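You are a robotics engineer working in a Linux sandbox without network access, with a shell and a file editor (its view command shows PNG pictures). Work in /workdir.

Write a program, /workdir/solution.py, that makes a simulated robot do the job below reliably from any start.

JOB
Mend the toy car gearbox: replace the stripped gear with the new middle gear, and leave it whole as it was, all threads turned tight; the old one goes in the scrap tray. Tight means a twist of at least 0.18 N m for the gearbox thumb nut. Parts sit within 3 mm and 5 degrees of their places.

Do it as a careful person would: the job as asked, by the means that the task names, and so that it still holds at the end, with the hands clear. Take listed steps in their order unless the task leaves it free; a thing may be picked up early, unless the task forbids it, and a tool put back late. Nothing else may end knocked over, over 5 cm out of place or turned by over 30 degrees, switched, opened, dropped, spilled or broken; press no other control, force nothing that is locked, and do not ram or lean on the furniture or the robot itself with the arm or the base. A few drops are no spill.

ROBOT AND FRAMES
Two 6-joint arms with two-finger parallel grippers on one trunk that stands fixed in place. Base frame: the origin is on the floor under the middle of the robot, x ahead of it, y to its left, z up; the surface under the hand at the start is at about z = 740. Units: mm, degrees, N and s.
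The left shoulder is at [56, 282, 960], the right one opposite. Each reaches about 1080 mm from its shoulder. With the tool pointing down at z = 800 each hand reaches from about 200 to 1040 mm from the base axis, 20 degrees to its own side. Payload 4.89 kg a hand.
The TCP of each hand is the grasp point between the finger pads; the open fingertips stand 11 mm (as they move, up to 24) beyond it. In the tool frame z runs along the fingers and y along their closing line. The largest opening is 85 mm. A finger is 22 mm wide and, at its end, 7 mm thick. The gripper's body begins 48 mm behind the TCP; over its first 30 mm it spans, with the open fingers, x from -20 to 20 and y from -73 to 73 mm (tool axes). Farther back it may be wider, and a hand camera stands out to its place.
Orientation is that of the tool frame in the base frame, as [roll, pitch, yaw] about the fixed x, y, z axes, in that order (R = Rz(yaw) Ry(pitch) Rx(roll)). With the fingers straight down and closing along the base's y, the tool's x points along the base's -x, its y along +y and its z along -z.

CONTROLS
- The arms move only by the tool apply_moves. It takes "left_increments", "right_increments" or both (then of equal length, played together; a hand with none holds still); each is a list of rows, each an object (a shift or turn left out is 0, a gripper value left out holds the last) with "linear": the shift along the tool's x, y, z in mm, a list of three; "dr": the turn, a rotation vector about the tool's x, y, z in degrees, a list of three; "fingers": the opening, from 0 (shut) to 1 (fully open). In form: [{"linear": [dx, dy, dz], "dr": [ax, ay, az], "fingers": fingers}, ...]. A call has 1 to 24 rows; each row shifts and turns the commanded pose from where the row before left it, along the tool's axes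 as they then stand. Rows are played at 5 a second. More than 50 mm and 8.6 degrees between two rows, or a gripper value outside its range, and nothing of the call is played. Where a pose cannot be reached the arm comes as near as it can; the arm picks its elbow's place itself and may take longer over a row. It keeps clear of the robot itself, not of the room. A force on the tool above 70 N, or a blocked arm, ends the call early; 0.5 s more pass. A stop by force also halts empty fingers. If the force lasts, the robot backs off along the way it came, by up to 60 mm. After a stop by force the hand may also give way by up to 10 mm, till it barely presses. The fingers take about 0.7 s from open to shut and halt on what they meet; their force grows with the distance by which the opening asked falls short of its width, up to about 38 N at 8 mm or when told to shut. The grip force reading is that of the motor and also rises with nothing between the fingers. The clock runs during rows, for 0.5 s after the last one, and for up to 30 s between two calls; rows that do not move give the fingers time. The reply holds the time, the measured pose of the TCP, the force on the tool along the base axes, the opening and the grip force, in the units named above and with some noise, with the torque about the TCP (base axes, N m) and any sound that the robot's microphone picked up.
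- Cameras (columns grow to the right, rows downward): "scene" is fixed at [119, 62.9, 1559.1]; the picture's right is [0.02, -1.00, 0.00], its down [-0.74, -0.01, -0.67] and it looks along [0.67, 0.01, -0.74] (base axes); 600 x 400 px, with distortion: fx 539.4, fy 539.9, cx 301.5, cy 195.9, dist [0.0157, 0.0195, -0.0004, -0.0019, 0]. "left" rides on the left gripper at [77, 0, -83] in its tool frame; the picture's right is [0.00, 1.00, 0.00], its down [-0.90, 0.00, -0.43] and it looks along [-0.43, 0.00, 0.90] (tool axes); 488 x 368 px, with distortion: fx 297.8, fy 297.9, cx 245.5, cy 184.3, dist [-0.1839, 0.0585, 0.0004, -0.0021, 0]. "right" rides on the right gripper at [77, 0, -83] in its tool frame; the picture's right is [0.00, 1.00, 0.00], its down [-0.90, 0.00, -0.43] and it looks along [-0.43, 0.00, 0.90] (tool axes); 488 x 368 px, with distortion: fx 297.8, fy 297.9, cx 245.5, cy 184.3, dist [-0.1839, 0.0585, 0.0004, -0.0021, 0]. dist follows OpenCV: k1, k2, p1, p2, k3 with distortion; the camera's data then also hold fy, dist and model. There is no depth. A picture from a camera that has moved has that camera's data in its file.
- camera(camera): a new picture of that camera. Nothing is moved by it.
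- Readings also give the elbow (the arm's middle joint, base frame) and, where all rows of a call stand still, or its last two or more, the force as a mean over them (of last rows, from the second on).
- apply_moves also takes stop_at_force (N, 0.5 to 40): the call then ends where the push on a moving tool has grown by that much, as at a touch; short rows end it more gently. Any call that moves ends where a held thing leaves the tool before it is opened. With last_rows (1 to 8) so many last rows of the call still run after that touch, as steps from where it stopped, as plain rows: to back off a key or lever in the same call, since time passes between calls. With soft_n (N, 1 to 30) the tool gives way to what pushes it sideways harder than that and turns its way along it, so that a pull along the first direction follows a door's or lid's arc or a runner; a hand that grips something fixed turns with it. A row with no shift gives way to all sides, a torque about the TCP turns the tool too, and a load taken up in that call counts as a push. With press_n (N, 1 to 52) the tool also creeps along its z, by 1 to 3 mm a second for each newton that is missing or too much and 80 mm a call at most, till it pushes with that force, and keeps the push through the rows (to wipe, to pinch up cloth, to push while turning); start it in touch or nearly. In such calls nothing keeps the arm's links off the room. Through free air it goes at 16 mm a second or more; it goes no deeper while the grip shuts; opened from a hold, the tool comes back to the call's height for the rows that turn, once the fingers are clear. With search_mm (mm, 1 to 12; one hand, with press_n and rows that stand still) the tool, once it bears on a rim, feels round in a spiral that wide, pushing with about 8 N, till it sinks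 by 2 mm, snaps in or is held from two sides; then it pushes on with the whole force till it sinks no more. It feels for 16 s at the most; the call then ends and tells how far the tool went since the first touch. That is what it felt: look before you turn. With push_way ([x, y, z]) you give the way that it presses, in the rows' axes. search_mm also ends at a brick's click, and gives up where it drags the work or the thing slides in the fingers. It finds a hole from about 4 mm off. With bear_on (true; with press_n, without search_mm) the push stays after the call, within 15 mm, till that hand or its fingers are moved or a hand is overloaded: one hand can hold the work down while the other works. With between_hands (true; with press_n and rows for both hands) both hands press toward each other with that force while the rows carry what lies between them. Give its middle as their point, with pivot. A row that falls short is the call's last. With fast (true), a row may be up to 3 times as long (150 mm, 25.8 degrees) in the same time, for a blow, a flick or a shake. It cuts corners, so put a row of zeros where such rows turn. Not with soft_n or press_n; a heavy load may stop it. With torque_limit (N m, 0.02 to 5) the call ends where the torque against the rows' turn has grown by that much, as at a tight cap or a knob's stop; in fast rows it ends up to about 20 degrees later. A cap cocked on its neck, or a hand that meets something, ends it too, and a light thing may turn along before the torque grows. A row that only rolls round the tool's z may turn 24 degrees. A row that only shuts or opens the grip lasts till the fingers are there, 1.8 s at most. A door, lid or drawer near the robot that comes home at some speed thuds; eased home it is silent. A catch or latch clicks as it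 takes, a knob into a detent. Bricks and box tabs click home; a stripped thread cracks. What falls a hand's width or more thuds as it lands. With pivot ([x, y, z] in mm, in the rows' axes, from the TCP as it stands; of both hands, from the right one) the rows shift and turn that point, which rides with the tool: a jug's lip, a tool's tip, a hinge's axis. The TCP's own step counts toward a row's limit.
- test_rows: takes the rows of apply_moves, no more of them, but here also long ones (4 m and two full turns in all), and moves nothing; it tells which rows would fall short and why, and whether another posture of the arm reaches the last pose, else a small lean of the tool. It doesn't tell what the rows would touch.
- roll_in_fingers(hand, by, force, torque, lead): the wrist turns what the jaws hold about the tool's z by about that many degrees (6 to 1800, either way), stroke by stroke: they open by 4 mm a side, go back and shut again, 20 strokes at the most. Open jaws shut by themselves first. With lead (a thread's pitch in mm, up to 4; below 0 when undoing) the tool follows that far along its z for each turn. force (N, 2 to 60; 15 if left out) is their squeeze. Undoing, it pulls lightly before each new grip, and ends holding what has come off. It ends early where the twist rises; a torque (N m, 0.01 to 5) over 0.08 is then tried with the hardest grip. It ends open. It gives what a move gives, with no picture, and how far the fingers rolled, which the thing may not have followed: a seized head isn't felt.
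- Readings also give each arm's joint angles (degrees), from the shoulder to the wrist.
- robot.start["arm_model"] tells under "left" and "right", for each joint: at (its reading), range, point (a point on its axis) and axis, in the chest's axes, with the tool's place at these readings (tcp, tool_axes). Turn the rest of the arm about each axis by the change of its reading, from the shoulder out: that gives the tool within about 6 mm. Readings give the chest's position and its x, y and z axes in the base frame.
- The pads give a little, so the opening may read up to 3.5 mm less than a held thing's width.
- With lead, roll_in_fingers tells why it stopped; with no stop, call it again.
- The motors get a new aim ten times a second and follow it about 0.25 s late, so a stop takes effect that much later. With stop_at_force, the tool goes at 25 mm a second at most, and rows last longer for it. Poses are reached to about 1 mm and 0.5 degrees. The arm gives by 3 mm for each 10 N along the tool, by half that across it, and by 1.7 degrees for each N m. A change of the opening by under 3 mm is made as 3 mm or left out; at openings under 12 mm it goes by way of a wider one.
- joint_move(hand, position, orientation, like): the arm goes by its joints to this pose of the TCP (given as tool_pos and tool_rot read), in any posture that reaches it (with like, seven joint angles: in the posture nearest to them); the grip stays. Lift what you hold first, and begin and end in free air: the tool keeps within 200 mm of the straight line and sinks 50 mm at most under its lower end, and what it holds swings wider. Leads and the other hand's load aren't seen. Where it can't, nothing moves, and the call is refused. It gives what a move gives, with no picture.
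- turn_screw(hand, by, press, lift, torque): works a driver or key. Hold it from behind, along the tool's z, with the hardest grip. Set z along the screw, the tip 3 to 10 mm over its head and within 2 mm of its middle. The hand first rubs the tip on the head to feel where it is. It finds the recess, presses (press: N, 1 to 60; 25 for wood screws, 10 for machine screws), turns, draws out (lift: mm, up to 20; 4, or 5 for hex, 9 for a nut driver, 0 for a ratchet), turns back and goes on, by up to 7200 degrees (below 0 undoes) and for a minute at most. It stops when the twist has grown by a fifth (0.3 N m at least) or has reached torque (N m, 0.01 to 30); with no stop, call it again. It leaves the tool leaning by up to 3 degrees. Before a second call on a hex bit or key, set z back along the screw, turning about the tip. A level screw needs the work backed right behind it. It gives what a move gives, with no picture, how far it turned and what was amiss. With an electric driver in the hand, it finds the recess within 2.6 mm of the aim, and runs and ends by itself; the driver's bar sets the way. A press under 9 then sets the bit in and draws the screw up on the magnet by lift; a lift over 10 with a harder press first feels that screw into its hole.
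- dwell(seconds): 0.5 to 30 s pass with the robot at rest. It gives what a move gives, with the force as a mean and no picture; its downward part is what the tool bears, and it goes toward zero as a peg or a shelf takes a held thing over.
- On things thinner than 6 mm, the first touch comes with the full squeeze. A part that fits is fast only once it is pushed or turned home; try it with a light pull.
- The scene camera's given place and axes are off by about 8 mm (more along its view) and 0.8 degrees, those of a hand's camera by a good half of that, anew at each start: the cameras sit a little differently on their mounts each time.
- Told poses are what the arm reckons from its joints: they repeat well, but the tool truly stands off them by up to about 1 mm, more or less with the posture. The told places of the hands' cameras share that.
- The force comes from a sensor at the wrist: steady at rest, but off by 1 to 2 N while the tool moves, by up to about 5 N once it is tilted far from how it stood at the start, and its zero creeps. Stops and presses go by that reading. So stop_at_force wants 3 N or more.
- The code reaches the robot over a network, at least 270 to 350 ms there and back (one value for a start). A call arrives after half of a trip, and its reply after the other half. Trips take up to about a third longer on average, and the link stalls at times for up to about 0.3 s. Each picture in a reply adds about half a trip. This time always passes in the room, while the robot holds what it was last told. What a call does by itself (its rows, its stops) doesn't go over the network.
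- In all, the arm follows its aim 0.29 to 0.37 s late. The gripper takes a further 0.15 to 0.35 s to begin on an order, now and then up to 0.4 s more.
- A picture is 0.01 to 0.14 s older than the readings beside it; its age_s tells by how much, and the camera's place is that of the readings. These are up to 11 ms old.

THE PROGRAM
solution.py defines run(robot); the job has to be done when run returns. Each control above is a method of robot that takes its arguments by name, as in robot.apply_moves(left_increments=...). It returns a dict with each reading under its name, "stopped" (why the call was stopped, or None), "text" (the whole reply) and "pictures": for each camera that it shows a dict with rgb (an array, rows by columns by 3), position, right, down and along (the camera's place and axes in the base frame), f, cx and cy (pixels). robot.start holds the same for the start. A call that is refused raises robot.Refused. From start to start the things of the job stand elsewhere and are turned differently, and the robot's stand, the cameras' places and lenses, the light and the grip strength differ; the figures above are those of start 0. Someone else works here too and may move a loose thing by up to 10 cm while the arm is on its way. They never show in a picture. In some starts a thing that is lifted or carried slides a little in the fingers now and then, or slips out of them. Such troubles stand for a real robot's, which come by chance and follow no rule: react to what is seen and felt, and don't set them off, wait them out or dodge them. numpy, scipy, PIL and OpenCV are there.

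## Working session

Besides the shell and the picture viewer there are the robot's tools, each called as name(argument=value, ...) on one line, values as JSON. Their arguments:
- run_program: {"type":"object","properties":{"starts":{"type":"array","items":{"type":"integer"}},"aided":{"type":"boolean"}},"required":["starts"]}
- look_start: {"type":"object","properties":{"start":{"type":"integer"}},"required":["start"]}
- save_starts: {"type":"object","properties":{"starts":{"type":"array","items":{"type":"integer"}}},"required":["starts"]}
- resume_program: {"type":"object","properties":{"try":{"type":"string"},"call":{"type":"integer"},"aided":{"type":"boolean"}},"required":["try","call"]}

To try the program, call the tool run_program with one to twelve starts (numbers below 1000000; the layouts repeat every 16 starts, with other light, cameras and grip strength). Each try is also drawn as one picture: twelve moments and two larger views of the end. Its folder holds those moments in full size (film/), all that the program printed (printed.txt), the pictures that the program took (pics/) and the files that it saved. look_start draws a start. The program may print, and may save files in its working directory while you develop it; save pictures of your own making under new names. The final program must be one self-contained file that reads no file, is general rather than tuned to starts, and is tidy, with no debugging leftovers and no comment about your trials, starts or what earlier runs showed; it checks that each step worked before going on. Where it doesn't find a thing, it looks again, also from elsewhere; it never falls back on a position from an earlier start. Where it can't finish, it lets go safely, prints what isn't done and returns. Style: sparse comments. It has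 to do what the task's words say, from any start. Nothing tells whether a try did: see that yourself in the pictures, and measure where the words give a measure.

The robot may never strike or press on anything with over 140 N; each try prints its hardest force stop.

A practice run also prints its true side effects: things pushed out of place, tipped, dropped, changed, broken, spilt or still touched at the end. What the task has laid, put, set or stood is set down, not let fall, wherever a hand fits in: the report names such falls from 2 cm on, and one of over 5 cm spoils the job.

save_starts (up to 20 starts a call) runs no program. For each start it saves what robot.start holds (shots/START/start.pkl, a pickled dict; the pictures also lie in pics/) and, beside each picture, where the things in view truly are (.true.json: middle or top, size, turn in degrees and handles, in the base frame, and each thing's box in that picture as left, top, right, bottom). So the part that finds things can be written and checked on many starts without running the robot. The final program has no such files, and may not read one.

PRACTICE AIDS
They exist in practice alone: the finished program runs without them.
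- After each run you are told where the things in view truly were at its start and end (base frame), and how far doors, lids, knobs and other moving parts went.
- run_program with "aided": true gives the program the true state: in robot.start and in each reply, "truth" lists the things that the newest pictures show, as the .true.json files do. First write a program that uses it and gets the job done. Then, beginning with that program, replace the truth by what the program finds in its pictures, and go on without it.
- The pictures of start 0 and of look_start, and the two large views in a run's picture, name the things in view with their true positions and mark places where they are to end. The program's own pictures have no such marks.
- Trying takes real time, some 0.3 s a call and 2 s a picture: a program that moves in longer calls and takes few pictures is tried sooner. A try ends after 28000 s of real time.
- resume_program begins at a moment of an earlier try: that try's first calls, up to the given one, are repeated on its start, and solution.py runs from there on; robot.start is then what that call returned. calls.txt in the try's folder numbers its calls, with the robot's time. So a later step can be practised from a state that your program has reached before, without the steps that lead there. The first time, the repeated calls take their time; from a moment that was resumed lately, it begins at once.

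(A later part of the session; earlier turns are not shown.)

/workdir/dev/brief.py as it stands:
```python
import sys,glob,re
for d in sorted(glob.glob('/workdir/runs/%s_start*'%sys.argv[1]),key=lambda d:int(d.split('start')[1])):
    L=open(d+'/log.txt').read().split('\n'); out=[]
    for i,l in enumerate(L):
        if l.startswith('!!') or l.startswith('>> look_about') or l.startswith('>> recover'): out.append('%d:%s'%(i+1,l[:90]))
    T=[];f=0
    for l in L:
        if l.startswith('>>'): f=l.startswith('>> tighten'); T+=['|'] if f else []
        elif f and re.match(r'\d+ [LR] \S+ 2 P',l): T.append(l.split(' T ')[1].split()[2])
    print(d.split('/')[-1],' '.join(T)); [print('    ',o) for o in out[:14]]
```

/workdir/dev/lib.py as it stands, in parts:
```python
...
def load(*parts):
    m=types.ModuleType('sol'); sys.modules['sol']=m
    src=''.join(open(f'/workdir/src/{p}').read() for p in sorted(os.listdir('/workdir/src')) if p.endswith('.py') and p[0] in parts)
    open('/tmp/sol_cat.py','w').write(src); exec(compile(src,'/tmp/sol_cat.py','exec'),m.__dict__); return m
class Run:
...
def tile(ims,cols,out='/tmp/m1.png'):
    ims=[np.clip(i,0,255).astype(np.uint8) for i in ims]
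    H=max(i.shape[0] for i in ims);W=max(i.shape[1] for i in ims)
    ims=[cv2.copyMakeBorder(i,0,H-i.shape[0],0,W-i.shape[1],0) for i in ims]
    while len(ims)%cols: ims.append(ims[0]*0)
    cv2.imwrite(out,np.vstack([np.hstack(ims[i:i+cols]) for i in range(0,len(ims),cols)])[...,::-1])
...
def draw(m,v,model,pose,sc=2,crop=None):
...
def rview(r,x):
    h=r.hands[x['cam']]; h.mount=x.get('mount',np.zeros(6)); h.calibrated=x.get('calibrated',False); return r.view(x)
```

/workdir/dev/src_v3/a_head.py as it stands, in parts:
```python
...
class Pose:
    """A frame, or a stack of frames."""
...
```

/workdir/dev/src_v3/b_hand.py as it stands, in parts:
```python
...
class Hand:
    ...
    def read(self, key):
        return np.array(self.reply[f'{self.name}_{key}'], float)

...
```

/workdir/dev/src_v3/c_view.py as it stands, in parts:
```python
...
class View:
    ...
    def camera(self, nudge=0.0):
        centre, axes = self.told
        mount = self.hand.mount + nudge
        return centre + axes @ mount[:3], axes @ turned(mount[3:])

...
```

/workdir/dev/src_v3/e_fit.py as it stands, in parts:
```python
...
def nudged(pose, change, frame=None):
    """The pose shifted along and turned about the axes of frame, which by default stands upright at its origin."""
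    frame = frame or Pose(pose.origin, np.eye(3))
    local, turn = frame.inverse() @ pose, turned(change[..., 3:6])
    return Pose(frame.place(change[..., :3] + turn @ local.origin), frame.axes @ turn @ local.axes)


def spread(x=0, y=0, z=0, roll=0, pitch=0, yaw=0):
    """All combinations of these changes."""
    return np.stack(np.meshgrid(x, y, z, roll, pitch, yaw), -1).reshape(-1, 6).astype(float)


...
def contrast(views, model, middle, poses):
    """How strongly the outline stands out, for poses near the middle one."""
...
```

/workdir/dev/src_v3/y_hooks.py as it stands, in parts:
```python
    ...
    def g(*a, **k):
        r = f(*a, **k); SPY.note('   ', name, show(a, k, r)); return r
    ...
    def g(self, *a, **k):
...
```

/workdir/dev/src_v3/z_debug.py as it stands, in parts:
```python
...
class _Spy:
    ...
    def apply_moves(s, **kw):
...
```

```bash
cd /workdir && python3 dev/brief.py 029; grep -n "put_in drive" runs/029_start202/log.txt; awk '/>> put_in drive/{c++} c==1' runs/029_start202/log.txt | head -75 | cut -c1-260
```

```text
029_start202 | 0.22 0.33 | 0.23 0.32
     323:!! put_in Setback('the drive gear does not go into its place')
029_start208 | 0.19 0.31 | 0.14 0.22 0.29
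029_start209 | 0.05 0.19 0.29 | 0.22 0.27
029_start211 | 0.22 0.33 | 0.23 0.3
     217:>> look_about left gearbox
291:>> put_in drive gear
341:>> put_in drive gear
>> put_in drive gear
>> take_hold right drive gear
190 L 493.9 24 P 398.9 518.8 1150.0 R -179.8 0.1 179.9 F 0.2 -0.4 -1.1 T 0.05 0.04 -0.01 gap 85.2 0.1  
191 L 495.1 1 P 399.2 518.9 1150.1 R -180.0 0.0 179.9 F 0.22 -0.4 -1.01 T 0.06 0.06 -0.01 gap 85.2 0.1  
192 R 501.6 24 P 580.5 -153.9 858.2 R 179.8 -0.1 -126.4 F -0.3 0.2 0.1 T -0.02 -0.04 0.0 gap 36.4 0.1  
193 R 503.4 4 P 603.6 -106.4 819.9 R 179.7 0.2 -119.3 F -0.9 0.2 0.3 T -0.02 -0.14 -0.01 gap 36.4 0.0  
194 camera right ['base 732 -9 766 y151 t0', 'middl 721 -2 768 y-171 t0', 'drive 604 -107 754 y151 t0', 'cover 597 140 786 y-149 t0', 'nut 741 108 748 y-85 t0', 'nut 684 -99 748 y-87 t0', 'strip 495 -28 754 y162 t0', 'scrap 495 -28 751 y-135 t0']
    search DRIVE_GEAR -> (604.3 -107.5 740.0 y150.5 t0.0) score 0.74
    fit DRIVE_GEAR (604.3 -107.5 740.0 y150.5 t0.0) -> (604.0 -107.5 740.0 y150.6 t0.0) share 0.96
    fit DRIVE_GEAR (604.3 -107.5 740.0 y150.5 t0.0) -> (604.0 -107.5 740.0 y150.6 t0.0) share 0.96
195 R 505.5 3 P 603.6 -106.6 819.9 R 179.7 0.2 -119.3 F -0.69 0.06 0.56 T 0.01 -0.12 -0.01 gap 36.4 0.1  
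196 R 508.1 8 P 603.3 -107.3 792.3 R 179.7 0.2 -119.4 F -0.54 0.09 0.56 T 0.0 -0.09 0.0 gap 36.4 0.1  
197 R 509.5 2 P 603.8 -106.5 792.4 R 180.0 -0.1 -119.4 F -0.6 0.2 0.3 T -0.02 -0.1 0.0 gap 36.4 0.1  
198 R 510.9 2 P 604.4 -108.1 792.6 R 180.0 -0.1 -119.4 F -0.4 0.3 0.9 T -0.03 -0.08 0.01 gap 36.4 0.0  
199 R 512.3 2 P 604.3 -108.1 792.6 R 180.0 -0.1 -119.4 F -0.2 0.3 0.6 T -0.02 -0.04 0.01 gap 36.4 0.0  
200 R 514.7 7 P 604.4 -108.0 778.4 R 180.0 -0.1 -119.4 F -0.7 -0.38 0.84 T 0.02 -0.12 0.0 gap 36.4 0.2  
201 R 516.9 3 P 604.4 -108.0 778.5 R 180.0 -0.1 -119.4 F -0.8 -0.51 0.85 T 0.09 -0.16 -0.01 gap 22.0 43.5  
>> lift right drive gear
202 R 518.8 4 P 604.4 -108.0 791.1 R 180.0 -0.1 -119.4 F -0.2 0.5 -0.5 T -0.07 -0.03 -0.03 gap 22.0 43.9  
203 R 523.4 18 P 687.0 15.9 843.6 R -179.8 0.1 -29.4 F -0.9 0.0 0.1 T 0.0 -0.14 -0.01 gap 22.0 43.9  
204 camera right ['base 732 -9 766 y151 t0', 'middl 721 -2 768 y-171 t0', 'drive 687 16 819 y-119 t0', 'cover 597 140 786 y-149 t0', 'nut 741 108 748 y-85 t0', 'nut 684 -99 748 y-87 t0', 'strip 495 -28 754 y162 t0', 'scrap 495 -28 751 y-135 t0']
    fit DRIVE_GEAR (686.7 16.2 798.1 y-119.4 t0.3) -> (686.7 16.3 798.2 y-119.5 t0.3) share 0.42
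    search OPEN_BOX -> (719.7 -3.2 740.0 y150.8 t0.0) score 0.55
    fit OPEN_BOX (719.7 -3.2 740.0 y150.8 t0.0) -> (720.0 -2.6 740.0 y150.6 t0.0) share 0.00
    fit OPEN_BOX (731.7 -9.2 740.0 y150.8 t0.0) -> (732.1 -9.4 740.0 y150.6 t0.0) share 0.73
205 R 525.2 2 P 688.3 14.8 843.5 R -179.8 0.0 -29.4 F -0.9 0.3 -0.1 T -0.03 -0.15 0.0 gap 22.0 43.6  
206 R 526.6 2 P 687.9 15.3 843.5 R 179.9 0.1 -29.0 F -0.5 0.2 -0.1 T -0.01 -0.07 0.0 gap 22.0 43.7  
207 R 528.0 2 P 687.9 15.3 843.6 R 179.9 0.1 -29.1 F -0.5 0.1 0.2 T 0.01 -0.07 -0.01 gap 22.0 44.4  
>> touch_down right
208 R 533.0 20 P 688.2 15.4 807.5 R 179.9 0.1 -29.0 F -0.31 -0.13 -0.26 T 0.05 -0.04 0.0 gap 22.0 43.8  
    above -5.9
209 R 535.4 7 P 688.0 15.5 842.7 R 179.9 0.1 -29.0 F -0.4 0.2 -0.4 T 0.0 -0.07 -0.01 gap 22.0 44.2  
!! put_in Setback('the drive gear does not go into its place')
>> tidy 
>> set_aside right
210 R 540.1 18 P 604.2 -107.5 798.9 R -180.0 0.0 -29.1 F -0.2 1.0 0.1 T -0.12 -0.04 -0.01 gap 22.0 44.0  
>> touch_down right
211 R 543.5 12 P 604.8 -107.7 779.4 R 179.9 0.1 -29.1 F -0.49 0.7 0.48 T -0.07 -0.09 0.01 gap 22.0 43.9  
    above -6.0
>> let_go right
212 R 545.5 3 P 604.8 -107.7 779.4 R 179.9 0.1 -29.1 F -0.46 0.74 0.72 T -0.05 -0.05 0.0 gap 35.6 0.1  
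213 R 547.3 4 P 604.5 -107.8 821.6 R 179.9 0.1 -29.1 F -0.7 0.4 0.3 T -0.06 -0.11 -0.01 gap 35.6 0.0  
>> inspect right gearbox
214 R 553.9 24 P 721.7 -17.1 870.2 R 180.0 0.0 165.0 F -0.7 0.8 0.4 T -0.1 -0.13 -0.01 gap 84.8 0.1  
215 R 555.5 3 P 732.3 -9.4 874.6 R 180.0 0.0 150.8 F -0.3 0.4 0.2 T -0.04 -0.07 0.0 gap 84.8 0.2  
216 camera right ['base 732 -9 766 y151 t0', 'middl 721 -2 768 y-171 t0', 'drive 604 -107 754 y-119 t0', 'cover 597 140 786 y-149 t0', 'nut 741 108 748 y-85 t0', 'nut 684 -99 748 y-87 t0', 'scrap 495 -28 751 y-135 t0']
    search OPEN_BOX -> (730.1 -9.4 740.0 y150.6 t0.0) score 0.79
    fit OPEN_BOX (730.1 -9.4 740.0 y150.6 t0.0) -> (731.9 -9.2 740.0 y150.6 t0.0) share 0.92
    fit OPEN_BOX (732.1 -9.4 740.0 y150.6 t0.0) -> (731.9 -9.2 740.0 y150.6 t0.0) share 0.92
>> install drive gear
```

```bash
cd /workdir && ls runs/028_start209/pics | grep png | tr '\n' ' '; echo; ls runs/028_start211/pics | grep png | tr '\n' ' '
```

```text
000_left.png 000_right.png 000_scene.png 005_left.png 007_left.png 010_left.png 015_right.png 018_right.png 020_right.png 023_right.png 025_right.png 028_right.png 030_right.png 033_right.png 084_right.png 130_right.png 136_right.png 139_right.png 141_right.png 143_right.png 145_right.png 147_right.png 149_right.png 151_right.png 154_right.png 160_right.png 176_right.png 188_right.png 195_right.png 197_right.png 206_right.png 214_right.png 217_right.png 224_right.png 233_right.png 235_right.png 245_right.png 247_right.png 249_right.png 251_right.png 253_right.png 255_right.png 257_right.png 259_right.png 261_right.png 263_right.png 271_right.png 273_right.png 275_right.png 277_right.png 279_right.png 281_right.png 283_right.png 285_right.png 288_right.png 294_right.png 296_right.png 306_right.png 308_right.png 310_right.png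 312_right.png 314_right.png 316_right.png 318_right.png 320_right.png 322_right.png 324_right.png 333_right.png 335_right.png 343_right.png 382_right.png 384_right.png 386_right.png 388_right.png 391_right.png 393_right.png 405_right.png 407_right.png 409_right.png 411_right.png 413_right.png 427_right.png 429_right.png 431_right.png 434_right.png 436_right.png 448_right.png 450_right.png 452_right.png 455_right.png 457_right.png 467_right.png 505_right.png 507_right.png 518_right.png 
000_left.png 000_right.png 000_scene.png 005_left.png 007_left.png 010_left.png 015_right.png 018_right.png 020_right.png 028_left.png 031_left.png 033_left.png 036_left.png 038_left.png 093_left.png 140_left.png 149_left.png 152_left.png 154_left.png 156_left.png 158_left.png 160_left.png 162_left.png 164_left.png 167_left.png 169_left.png 171_left.png 173_left.png 175_left.png 177_left.png 179_left.png 181_left.png 183_left.png 186_left.png 194_left.png 196_left.png 198_left.png 200_left.png 202_left.png 216_left.png 227_left.png 234_left.png 240_right.png 242_right.png 244_right.png 246_right.png 248_right.png 259_right.png 266_right.png 272_left.png 282_left.png 291_left.png 294_left.png 296_left.png 299_left.png 301_left.png 303_left.png 308_right.png 315_right.png 317_right.png 319_right.png 321_right.png 323_right.png 325_right.png 327_right.png 329_right.png 331_right.png 333_right.png 335_right.png 337_right.png 339_right.png 341_right.png 344_right.png 346_right.png 348_right.png 350_right.png 359_right.png 365_left.png 375_left.png 414_left.png 416_left.png 426_left.png 464_left.png 466_left.png 479_left.png 
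```

```bash
cd /workdir && python3 - <<'E'
from PIL import Image, ImageDraw
names='263 271 285 288 294 296 324 333 335 343 382 384 386 388 391 393 405 407 409 411 413 427 429 431 434 436 448 450 452 455 457 467'.split()
W,H=305,230
m=Image.new('RGB',(W*6,H*6))
for i,n in enumerate(names):
    im=Image.open(f'runs/028_start209/pics/{n}_right.png').resize((W,H)); ImageDraw.Draw(im).text((4,4),n,fill='lime'); m.paste(im,(i%6*W,i//6*H))
m.save('/tmp/m1.png')
E
cat dev/lib.py | head -60
```

```text
import sys,pickle,glob,types,numpy as np,cv2,os
def load(*parts):
    m=types.ModuleType('sol'); sys.modules['sol']=m
    src=''.join(open(f'/workdir/src/{p}').read() for p in sorted(os.listdir('/workdir/src')) if p.endswith('.py') and p[0] in parts)
    open('/tmp/sol_cat.py','w').write(src); exec(compile(src,'/tmp/sol_cat.py','exec'),m.__dict__); return m
class Run:
    def __init__(s,m,d):
        s.m=m; S=pickle.load(open(d+'/shots.pkl','rb'))
        if isinstance(S[0],tuple): S=[dict(n=i,tag=t[0],cam=t[1],pic=t[2]['pictures'][t[1]],truth=t[2].get('truth'),read=t[3]) for i,t in enumerate(S)]
        s.shots=S; st=pickle.load(open('/workdir/shots/0/start.pkl','rb'))
        s.robot=types.SimpleNamespace(start=st); s.hands={n:m.Hand(s.robot,n) for n in('left','right')}
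        s.T={}
        for x in S:
            for t in x['truth'] or []: s.T.setdefault(t['name'],t)
    def view(s,x):
        if isinstance(x,int): x=s.shots[x]
        h=s.hands[x['cam']]; h.reply=x['read']; return s.m.View(h,x['pic'])
    def tagged(s,*tags): return [s.view(x) for x in s.shots if x['tag'] in tags and x['cam']!='scene']
    def pose(s,name,z=740.):
        t=s.T[name]; return s.m.Pose.flat(t['centre'][:2],t['yaw'],z)
def runs(pat): return sorted(glob.glob('/workdir/runs/'+pat),key=lambda d:int(d.split('start')[1]))
def tile(ims,cols,out='/tmp/m1.png'):
    ims=[np.clip(i,0,255).astype(np.uint8) for i in ims]
    H=max(i.shape[0] for i in ims);W=max(i.shape[1] for i in ims)
    ims=[cv2.copyMakeBorder(i,0,H-i.shape[0],0,W-i.shape[1],0) for i in ims]
    while len(ims)%cols: ims.append(ims[0]*0)
    cv2.imwrite(out,np.vstack([np.hstack(ims[i:i+cols]) for i in range(0,len(ims),cols)])[...,::-1])
def classes(v):
    c=v.colours; o=np.zeros_like(v.rgb)
    for k,col in dict(wood=(140,90,40),yellow=(255,255,0),red=(255,0,0),blue=(0,0,255),white=(255,255,255),dark=(0,90,0)).items(): o+=c[k][...,None]*np.array(col)
    return o*(0.4+0.6*v.clear[...,None])
def draw(m,v,model,pose,sc=2,crop=None):
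    o=cv2.resize(np.clip(v.rgb*0.9,0,255),None,fx=sc,fy=sc,interpolation=cv2.INTER_CUBIC); P=[]
    for sh,p,t in m.outline(v,model,pose):
        px=(v.project(pose.place(p))+0.5)*sc-0.5; P+=list(px)
        for q in np.round(px).astype(int):
            if 0<=q[0]<o.shape[1] and 0<=q[1]<o.shape[0]: o[q[1],q[0]]=(0,255,0); 
    if crop:
        c=np.clip(np.median(P,0).astype(int)-crop//2,0,np.array(o.shape[1::-1])-crop); o=o[c[1]:c[1]+crop,c[0]:c[0]+crop]
    return o
def err(m,p,t,per=360): return '%5.1f %5.1f %6.1f'%(*(p.origin-t.origin)[:2],m.wrap(p.yaw-t.yaw,per))
def calib(m,r):
    C=r.tagged('calib'); t=r.pose('gearbox base')
    p,s=m.search(C,m.CLOSED_BOX,t.origin,30,2,t.yaw+np.arange(-9,10,3))
    p,sh=m.fit(C,m.CLOSED_BOX,p,reaches=(16,10,6,3,2),mount=(5,5,5,.6,.6,.6)); C[0].hand.calibrated=True
    return p
def rect(m,v,pose,z,w,h,res,c=(0,0)):
    X,Y=np.meshgrid(np.arange(-w/2,w/2,res)+c[0],np.arange(h/2,-h/2,-res)+c[1]); px=v.project(pose.place(np.stack([X,Y,X*0+z],-1))).astype(np.float32)
    return cv2.remap(np.clip(v.rgb*0.9,0,255),px[...,0],px[...,1],cv2.INTER_CUBIC)
def dots(o,pts,w,h,res,c=(0,0),col=(0,255,0)):
    for x,y in pts:
        i,j=int(round((h/2+c[1]-y)/res)),int(round((x-c[0]+w/2)/res))
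        if 0<=i<o.shape[0]-1 and 0<=j<o.shape[1]-1: o[i:i+2,j:j+2]=col
    return o
def old(m,d):
    r0=Run(m,'/workdir/runs/016_start2'); calib(m,r0); r=Run(m,'/workdir/runs/'+d+'_start2'); r.hands['left'].mount=r0.hands['left'].mount; r.hands['left'].calibrated=True; return r
def tpose(m,x,name,z=740.,k=0):
    t=[t for t in x['truth'] if t['name']==name][k]; return m.Pose.flat(t['centre'][:2],t['yaw'],z)
def rview(r,x):
    h=r.hands[x['cam']]; h.mount=x.get('mount',np.zeros(6)); h.calibrated=x.get('calibrated',False); return r.view(x)
```

View /tmp/m1.png

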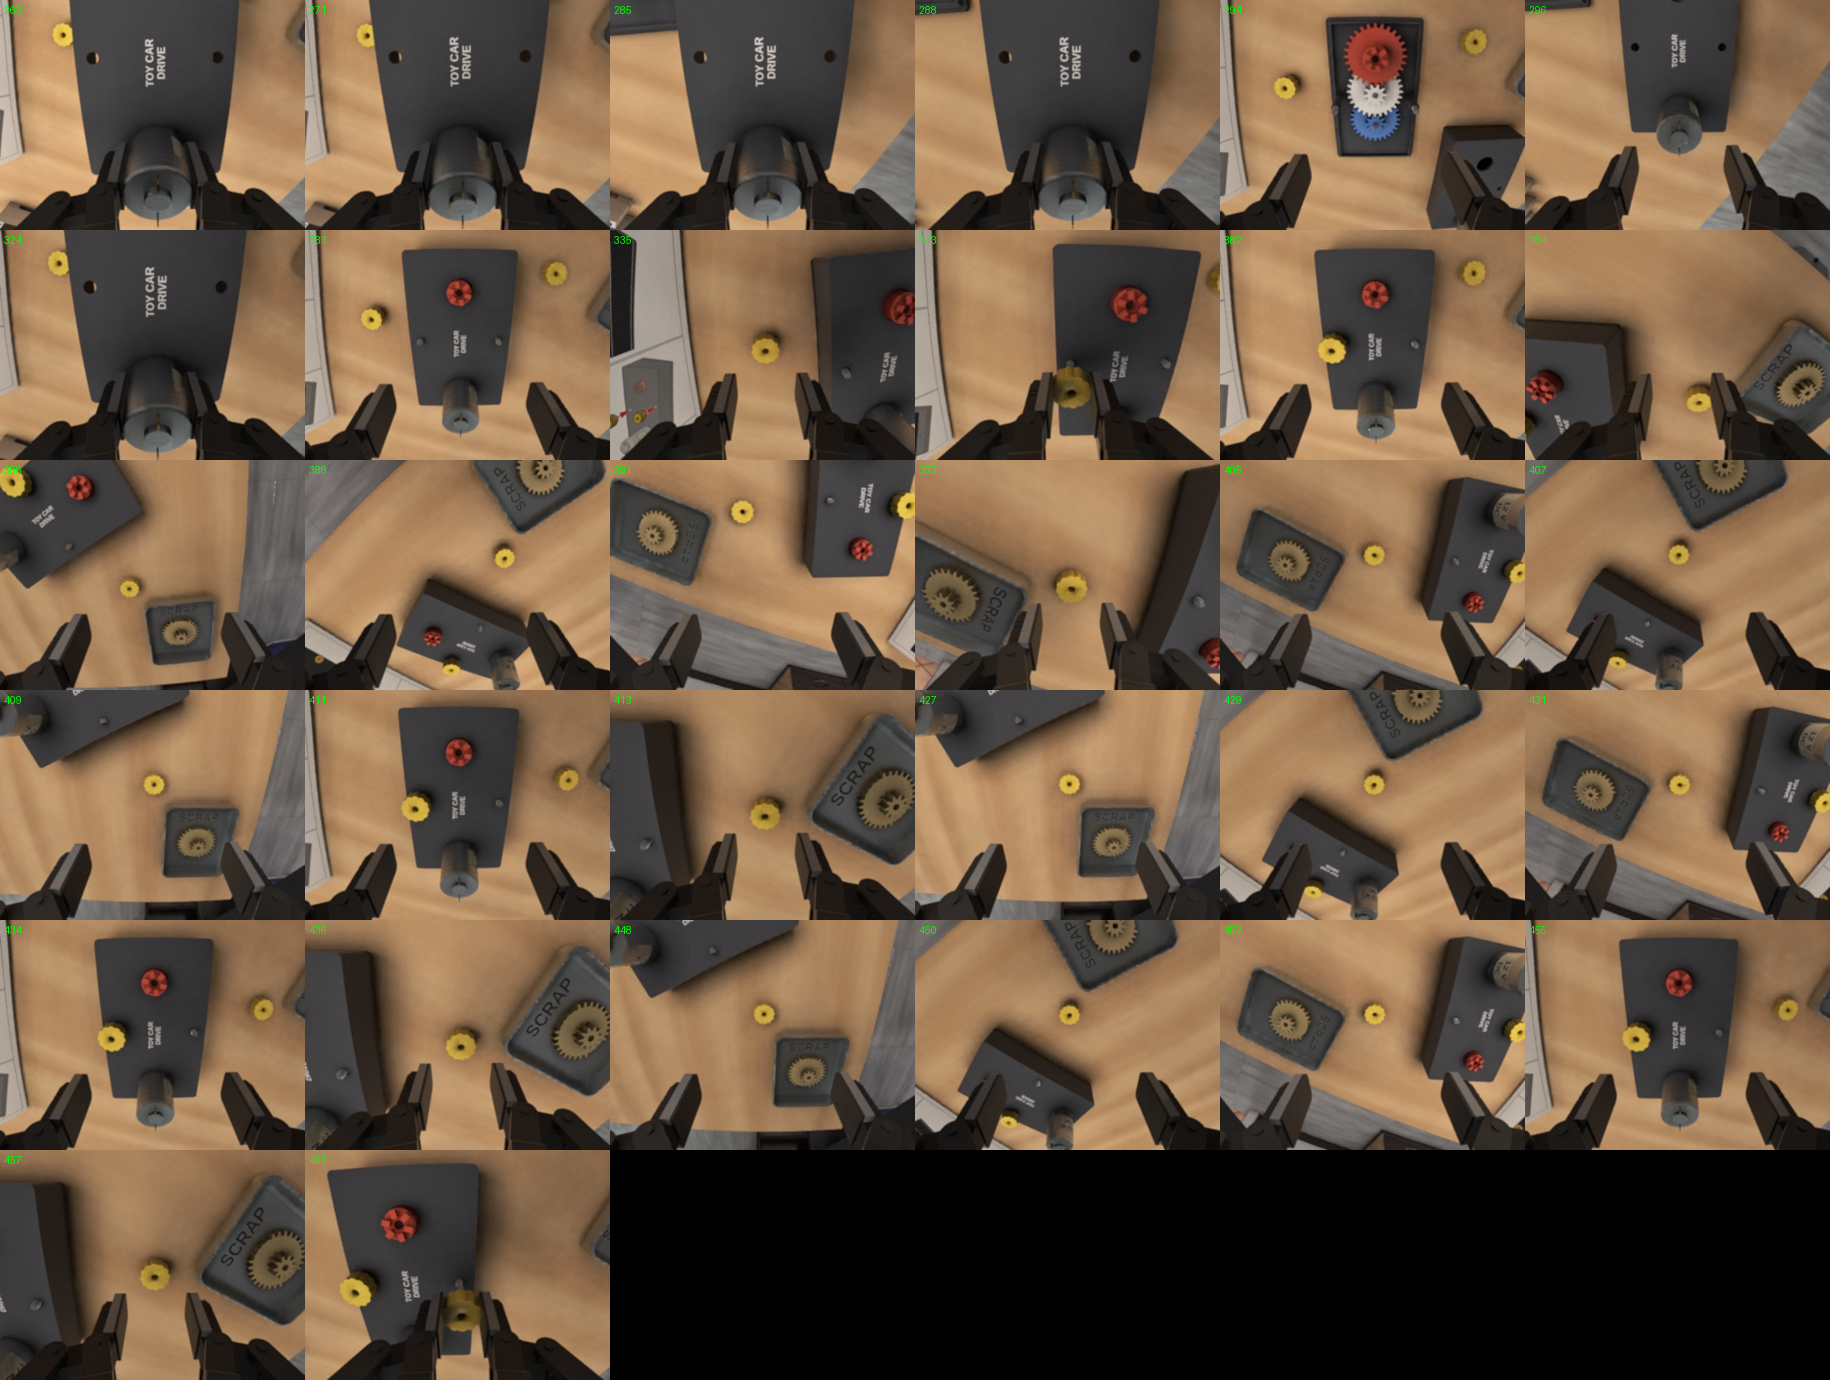

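```bash
cd /workdir && grep -n camera runs/028_start209/calls.txt | tail -26 | tr '\n' ';'; echo; sed -n '345,400p' runs/028_start209/calls.txt | tr '\n' ';'; cat dev/exp.sh; ls runs/028_start209/pics | grep -v png | tail -5; cat runs/028_start209/pics/413_right.json
```

```text
299:299 661.2 s camera;335:335 770.8 s camera;337:337 774.3 s camera;339:339 778.6 s camera;341:341 783.9 s camera;343:343 789.0 s camera;345:345 792.3 s camera;357:357 811.3 s camera;359:359 816.4 s camera;361:361 821.5 s camera;363:363 825.8 s camera;365:365 829.2 s camera;378:378 851.4 s camera;380:380 856.7 s camera;382:382 861.8 s camera;385:385 869.5 s camera;387:387 872.2 s camera;398:398 892.3 s camera;400:400 897.3 s camera;402:402 902.4 s camera;405:405 910.1 s camera;407:407 912.8 s camera;416:416 929.9 s camera;452:452 1041.5 s camera;454:454 1043.8 s camera;465:465 1063.2 s camera;
345 792.3 s camera;346 794.0 s apply_moves;347 796.6 s apply_moves;348 798.0 s apply_moves;349 799.4 s apply_moves;350 801.1 s apply_moves;351 802.4 s apply_moves;352 804.2 s apply_moves;353 806.0 s apply_moves;354 807.6 s apply_moves;355 809.4 s apply_moves;356 811.0 s apply_moves;357 811.3 s camera;358 816.1 s apply_moves;359 816.4 s camera;360 821.1 s apply_moves;361 821.5 s camera;362 825.5 s apply_moves;363 825.8 s camera;364 828.9 s apply_moves;365 829.2 s camera;366 831.0 s apply_moves;367 833.6 s apply_moves;368 835.0 s apply_moves;369 836.3 s apply_moves;370 837.7 s apply_moves;371 839.4 s apply_moves;372 840.8 s apply_moves;373 842.8 s apply_moves;374 844.5 s apply_moves;375 846.1 s apply_moves;376 847.9 s apply_moves;377 851.1 s apply_moves;378 851.4 s camera;379 856.4 s apply_moves;380 856.7 s camera;381 861.5 s apply_moves;382 861.8 s camera;383 867.8 s apply_moves;384 869.2 s apply_moves;385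 869.5 s camera;386 871.9 s apply_moves;387 872.2 s camera;388 874.0 s apply_moves;389 876.6 s apply_moves;390 878.0 s apply_moves;391 879.6 s apply_moves;392 881.0 s apply_moves;393 883.0 s apply_moves;394 884.8 s apply_moves;395 886.3 s apply_moves;396 888.1 s apply_moves;397 891.9 s apply_moves;398 892.3 s camera;399 897.0 s apply_moves;400 897.3 s camera;#!/bin/bash
# solution.py = library parts + an experiment file + debug wrapper
cd /workdir/src; cat [a-x]_*.py $1 y_hooks.py z_debug.py | sed "s,@INJECT@,0,; s,@SEED@,0," > ../solution.py; cd ..; python3 -c "import solution" && echo ok
457_right.json
467_right.json
505_right.json
507_right.json
518_right.json
{"position": [480.9, -225.2, 900.5], "right": [-0.965, 0.2623, -0.0015], "down": [0.2358, 0.87, 0.4331], "along": [0.1149, 0.4176, -0.9013], "f": 297.8, "cx": 245.5, "cy": 184.3, "fy": 297.9, "dist": [-0.1839, 0.0585, 0.0004, -0.0021, 0], "model": "radial", "age_s": 0.019}
```

```bash
cd /workdir && cat > /tmp/e.py <<'E'


def run(robot):
    print(robot.start['text'])
    r = robot.camera(camera='right'); r = robot.camera(camera='scene')
    print([ (t['name'], t.get('centre')) for t in r.get('truth') or []])
E
dev/exp.sh /tmp/e.py
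```

```text
ok
```

resume_program(try="028_start209", call=372, aided=true)

```text
start 209: the program ran to its end; ended at 842 s after 2 calls; force stops 0; side effects: none; picture: runs/030_start209/film.png
truly, at the start (base frame, mm): gearbox base middle [631.0, -186.0, 766.0], turned -113.0 degrees; middle gear middle [707.0, 95.0, 750.0], turned 117.0 degrees; drive gear middle [612.0, -233.0, 782.0], turned -113.0 degrees; gearbox cover middle [631.0, -186.0, 793.0], turned -113.0 degrees; gearbox thumb nut middle [594.0, -171.0, 793.0], turned -113.0 degrees; gearbox thumb nut middle [668.0, -202.0, 793.0], turned -113.0 degrees; scrap tray inside top [389.0, -134.0, 744.0], turned -135.0 degrees; gearbox leaflet middle [861.0, -337.0, 873.0], turned -123.0 degrees; scrap tray middle [389.0, -134.0, 751.0], turned -135.0 degrees
truly, at the end (base frame, mm): gearbox base middle [631.0, -183.0, 766.0], turned -110.0 degrees; middle gear middle [627.0, -195.0, 768.0], turned 107.0 degrees; drive gear middle [614.0, -231.0, 782.0], turned -97.0 degrees; gearbox cover middle [631.0, -183.0, 793.0], turned -110.0 degrees; gearbox thumb nut middle [502.0, -152.0, 748.0], turned 4.0 degrees; gearbox thumb nut middle [669.0, -198.0, 793.0], turned 20.0 degrees; stripped gear middle [388.0, -133.0, 754.0], turned -93.0 degrees; scrap tray inside top [389.0, -134.0, 744.0], turned -135.0 degrees; scrap tray middle [389.0, -134.0, 751.0], turned -135.0 degrees; gearbox leaflet middle [861.0, -337.0, 873.0], turned -123.0 degrees; circuit breaker middle [880.0, 75.0, 777.0], turned -135.0 degrees
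time: 840.8
left_tool_pos: [400.6, 519.9, 1149.2]
left_tool_rot: [-180.0, 0.1, 179.9]
left_wrist_force: [0.9, -0.4, 0.6]
left_ft_torque: [0.07, 0.14, -0.01]
left_finger_gap: 85.1
left_grasp_force: 0.0
left_joint angles: [-38.6, -22.4, 0.0, 106.8, 84.5, 89.9, -38.7]
left_elbow: [-62.0, 314.0, 1353.0]
right_tool_pos: [502.8, -151.7, 778.2]
right_tool_rot: [179.8, 0.0, -105.0]
right_wrist_force: [0.2, 0.5, 0.0]
right_ft_torque: [-0.03, 0.03, 0.01]
right_finger_gap: 40.1
right_grasp_force: 0.1
right_joint angles: [16.1, 25.1, 0.0, 120.7, 145.5, 89.9, -58.8]
right_elbow: [231.1, -363.0, 1345.0]
right joints allow a turn about the tool's z of: [230.0, -110.0]
chest position: [0.1, 0.1, 960.1]
chest axes: [[1.0, 0.0, 0.0], [0.0, 1.0, 0.0], [0.0, 0.0, 1.0]]
stopped in row 3 (right hand): the force on the tool changed by as much as was asked; the commanded pose now lies on the row's line, as far along as the tool got
[('gearbox base', [631.0, -183.0, 766.0]), ('middle gear', [627.0, -195.0, 768.0]), ('drive gear', [614.0, -231.0, 782.0]), ('gearbox cover', [631.0, -183.0, 793.0]), ('gearbox thumb nut', [502.0, -152.0, 748.0]), ('gearbox thumb nut', [669.0, -198.0, 793.0]), ('stripped gear', [388.0, -133.0, 754.0]), ('scrap tray inside', None), ('scrap tray', [389.0, -134.0, 751.0]), ('gearbox leaflet', [861.0, -337.0, 873.0]), ('circuit breaker', [880.0, 75.0, 777.0])]
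```

```bash
cd /workdir && cat > /tmp/e.py <<'E'


def run(robot):
    st = pickle.load(open('/workdir/shots/0/start.pkl', 'rb')) if False else None
    r = robot.start
    def mv(rows, **k):
        r = robot.apply_moves(right_increments=rows, **k); return r
    z = r['right_tool_pos'][2]
    for step, thr in ((3, 4), (3, 4), (3, 4), (2, 4), (2, 4), (3, 5), (3, 5), (3, 6), (3, 6), (5, 4), (5, 4), (5, 6), (1.5, 4), (3, 3), (3, 3)):
        r = mv([{'linear': [0, 0, -(785 - z)]}, {}]); z = r['right_tool_pos'][2]
        n = int(np.ceil(14 / step))
        r = mv([{'linear': [0, 0, 14 / n]}] * n + [{}, {}], stop_at_force=thr); z = r['right_tool_pos'][2]
        print(step, thr, z, r['right_wrist_force'], (r['stopped'] or '')[:20])
E
dev/exp.sh /tmp/e.py
```

```text
ok
```

resume_program(try="028_start209", call=372)

```text
start 209: the program ran to its end; ended at 892 s after 30 calls; force stops 0; side effects: scrap tray is still touched; picture: runs/031_start209/film.png
truly, at the start (base frame, mm): gearbox base middle [631.0, -186.0, 766.0], turned -113.0 degrees; middle gear middle [707.0, 95.0, 750.0], turned 117.0 degrees; drive gear middle [612.0, -233.0, 782.0], turned -113.0 degrees; gearbox cover middle [631.0, -186.0, 793.0], turned -113.0 degrees; gearbox thumb nut middle [594.0, -171.0, 793.0], turned -113.0 degrees; gearbox thumb nut middle [668.0, -202.0, 793.0], turned -113.0 degrees; scrap tray inside top [389.0, -134.0, 744.0], turned -135.0 degrees; gearbox leaflet middle [861.0, -337.0, 873.0], turned -123.0 degrees; scrap tray middle [389.0, -134.0, 751.0], turned -135.0 degrees
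truly, at the end (base frame, mm): gearbox base middle [631.0, -183.0, 766.0], turned -110.0 degrees; drive gear middle [614.0, -231.0, 782.0], turned -97.0 degrees; gearbox cover middle [631.0, -183.0, 793.0], turned -110.0 degrees; gearbox thumb nut middle [502.0, -152.0, 748.0], turned 4.0 degrees; gearbox thumb nut middle [669.0, -198.0, 793.0], turned 20.0 degrees; stripped gear middle [387.0, -133.0, 754.0], turned -93.0 degrees; scrap tray inside top [387.0, -134.0, 744.0], turned -135.0 degrees; scrap tray middle [387.0, -134.0, 751.0], turned -135.0 degrees; gearbox leaflet middle [861.0, -337.0, 873.0], turned -123.0 degrees; circuit breaker middle [880.0, 75.0, 777.0], turned -135.0 degrees
3 4 778.5 [0.2, 0.6, 0.4] stopped in row 5 (ri
3 4 778.3 [0.2, 0.8, 0.2] stopped in row 5 (ri
3 4 778.3 [-0.1, 0.2, 0.2] stopped in row 5 (ri
2 4 778.4 [0.0, 0.7, 0.0] stopped in row 6 (ri
2 4 778.4 [0.6, 0.5, 0.3] stopped in row 5 (ri
3 5 778.5 [0.4, 0.4, 0.4] stopped in row 5 (ri
3 5 778.5 [0.2, 0.5, 0.0] stopped in row 5 (ri
3 6 778.3 [0.4, 0.8, 0.3] stopped in row 5 (ri
3 6 778.4 [0.1, 0.5, 0.6] stopped in row 5 (ri
5 4 778.2 [0.0, 0.7, 0.5] stopped in row 4 (ri
5 4 778.4 [0.1, 0.4, -0.2] stopped in row 4 (ri
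5 6 770.7 [0.6, -0.1, -0.6] 
1.5 4 771.5 [0.2, 0.1, -0.1] 
3 3 771.1 [0.6, 0.4, -0.2] 
3 3 770.4 [0.3, 0.4, -0.6]
```

```bash
cd /workdir && cat > /tmp/s1.py <<'E'
import sys,re,glob,numpy as np
H={'DRIVE_GEAR':('drive',14),'NEW_GEAR':('middl',10),'OLD_GEAR':('strip',10),'NUT':('nut',8.5),'COVER':('cover',46.5)}
res={}
for d in sorted(glob.glob('/workdir/runs/02[5679]_start*')):
    L=open(d+'/log.txt').read().split('\n')
    for i,l in enumerate(L):
        if ' camera ' in l and L[i+1].startswith('    fit') and not L[i+1].split()[1].endswith('BOX'):
            m=L[i+1].split()[1]; g=re.findall(r'\(([-\d.]+) ([-\d.]+) ([-\d.]+) y([-\d.]+) t([\d.]+)\)',L[i+1]); p=np.array(g[1],float); sh=float(L[i+1].split()[-1])
            n,h=H[m]; T=[np.array(x,float) for x in re.findall(r"'%s ([-\d]+) ([-\d]+) ([-\d]+) y([-\d]+) t(\d+)"%n,l)]
            if not T: continue
            t=min(T,key=lambda t:np.linalg.norm(t[:2]-p[:2])); res.setdefault(m,[]).append((p[2]-(t[2]+.5-h),sh,d[-12:],i+1))
for m,v in res.items():
    e=np.array([x[0] for x in v]); print(m,len(v),'median %.1f'%np.median(e),'p5 %.1f p95 %.1f'%tuple(np.percentile(e,[5,95])),'share med %.2f'%np.median([x[1] for x in v]))
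    for x in v:
        if abs(x[0]-np.median(e))>(2.5 if m!='COVER' else 4): print('    %.1f %.2f %s %d'%x)
E
python3 /tmp/s1.py
```

```text
OLD_GEAR 35 median 0.0 p5 -0.8 p95 1.1 share med 0.61
NEW_GEAR 35 median -0.2 p5 -0.8 p95 0.6 share med 0.79
DRIVE_GEAR 37 median -0.3 p5 -1.2 p95 0.6 share med 0.40
    -7.3 0.42 029_start202 311
COVER 370 median -0.2 p5 -0.9 p95 4.8 share med 0.51
    15.4 0.00 026_start123 337
    -4.4 0.28 027_start116 190
    -5.2 0.27 027_start116 196
    -5.8 0.29 027_start116 199
    9.6 0.21 027_start116 444
    4.1 0.04 027_start116 470
    6.5 0.15 027_start116 479
    -4.7 0.16 027_start123 228
    -4.7 0.15 027_start123 231
    6.7 0.29 027_start123 480
    6.3 0.35 027_start123 483
    6.0 0.37 027_start123 486
    6.2 0.37 027_start123 489
    4.6 0.43 027_start125 339
    4.9 0.14 027_start125 348
    4.0 0.26 027_start125 374
    6.1 0.02 027_start131 191
    5.9 0.02 027_start131 194
    -6.5 0.02 027_start131 197
    6.2 0.02 027_start131 203
    5.8 0.04 027_start131 206
    6.1 0.02 027_start131 209
    6.6 0.02 027_start131 212
    -8.5 0.06 027_start131 215
    5.8 0.02 027_start131 218
    6.3 0.02 027_start131 221
    5.5 0.04 027_start131 224
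    5.0 0.05 027_start131 227
    12.0 0.03 027_start131 230
NUT 66 median -0.1 p5 -0.8 p95 0.8 share med 0.43
```

```bash
cd /workdir && cat > /tmp/s2.py <<'E'
import sys; sys.path.insert(0,'/workdir/dev')
from lib import *
m=load(*'abcdef')
ims=[]
for d in ['029_start202','029_start208','029_start209']:
    r=Run(m,'/workdir/runs/'+d)
    for x in r.shots:
        if x.get('held')=='drive gear':
            v=rview(r,x); g=m.Pose(*x['grip']); p=v.tool@g; pads=v.tool@m.Pose(m.UP*18,np.eye(3))
            poses=m.nudged(p,m.spread(z=np.arange(-2,10)),pads)
            print(d,x['n'],np.round(m.contrast([v],m.DRIVE_GEAR,p,poses)))
            if len(ims)<4: ims+=[draw(m,v,m.DRIVE_GEAR,p,2),draw(m,v,m.DRIVE_GEAR,m.Pose(poses.origin[9],poses.axes[9]),2)]
tile(ims,2)
E
python3 /tmp/s2.py
```

```text
029_start202 204 [60. 72. 69. 55. 40. 31. 37. 50. 65. 76. 75. 58.]
029_start202 228 [32. 62. 73. 64. 42. 25. 19. 24. 37. 51. 61. 60.]
029_start208 196 [ 88. 108. 107.  89.  57.  31.  20.  21.  31.  41.  47.  47.]
029_start209 197 [79. 92. 87. 68. 46. 32. 29. 35. 44. 53. 56. 50.]
```

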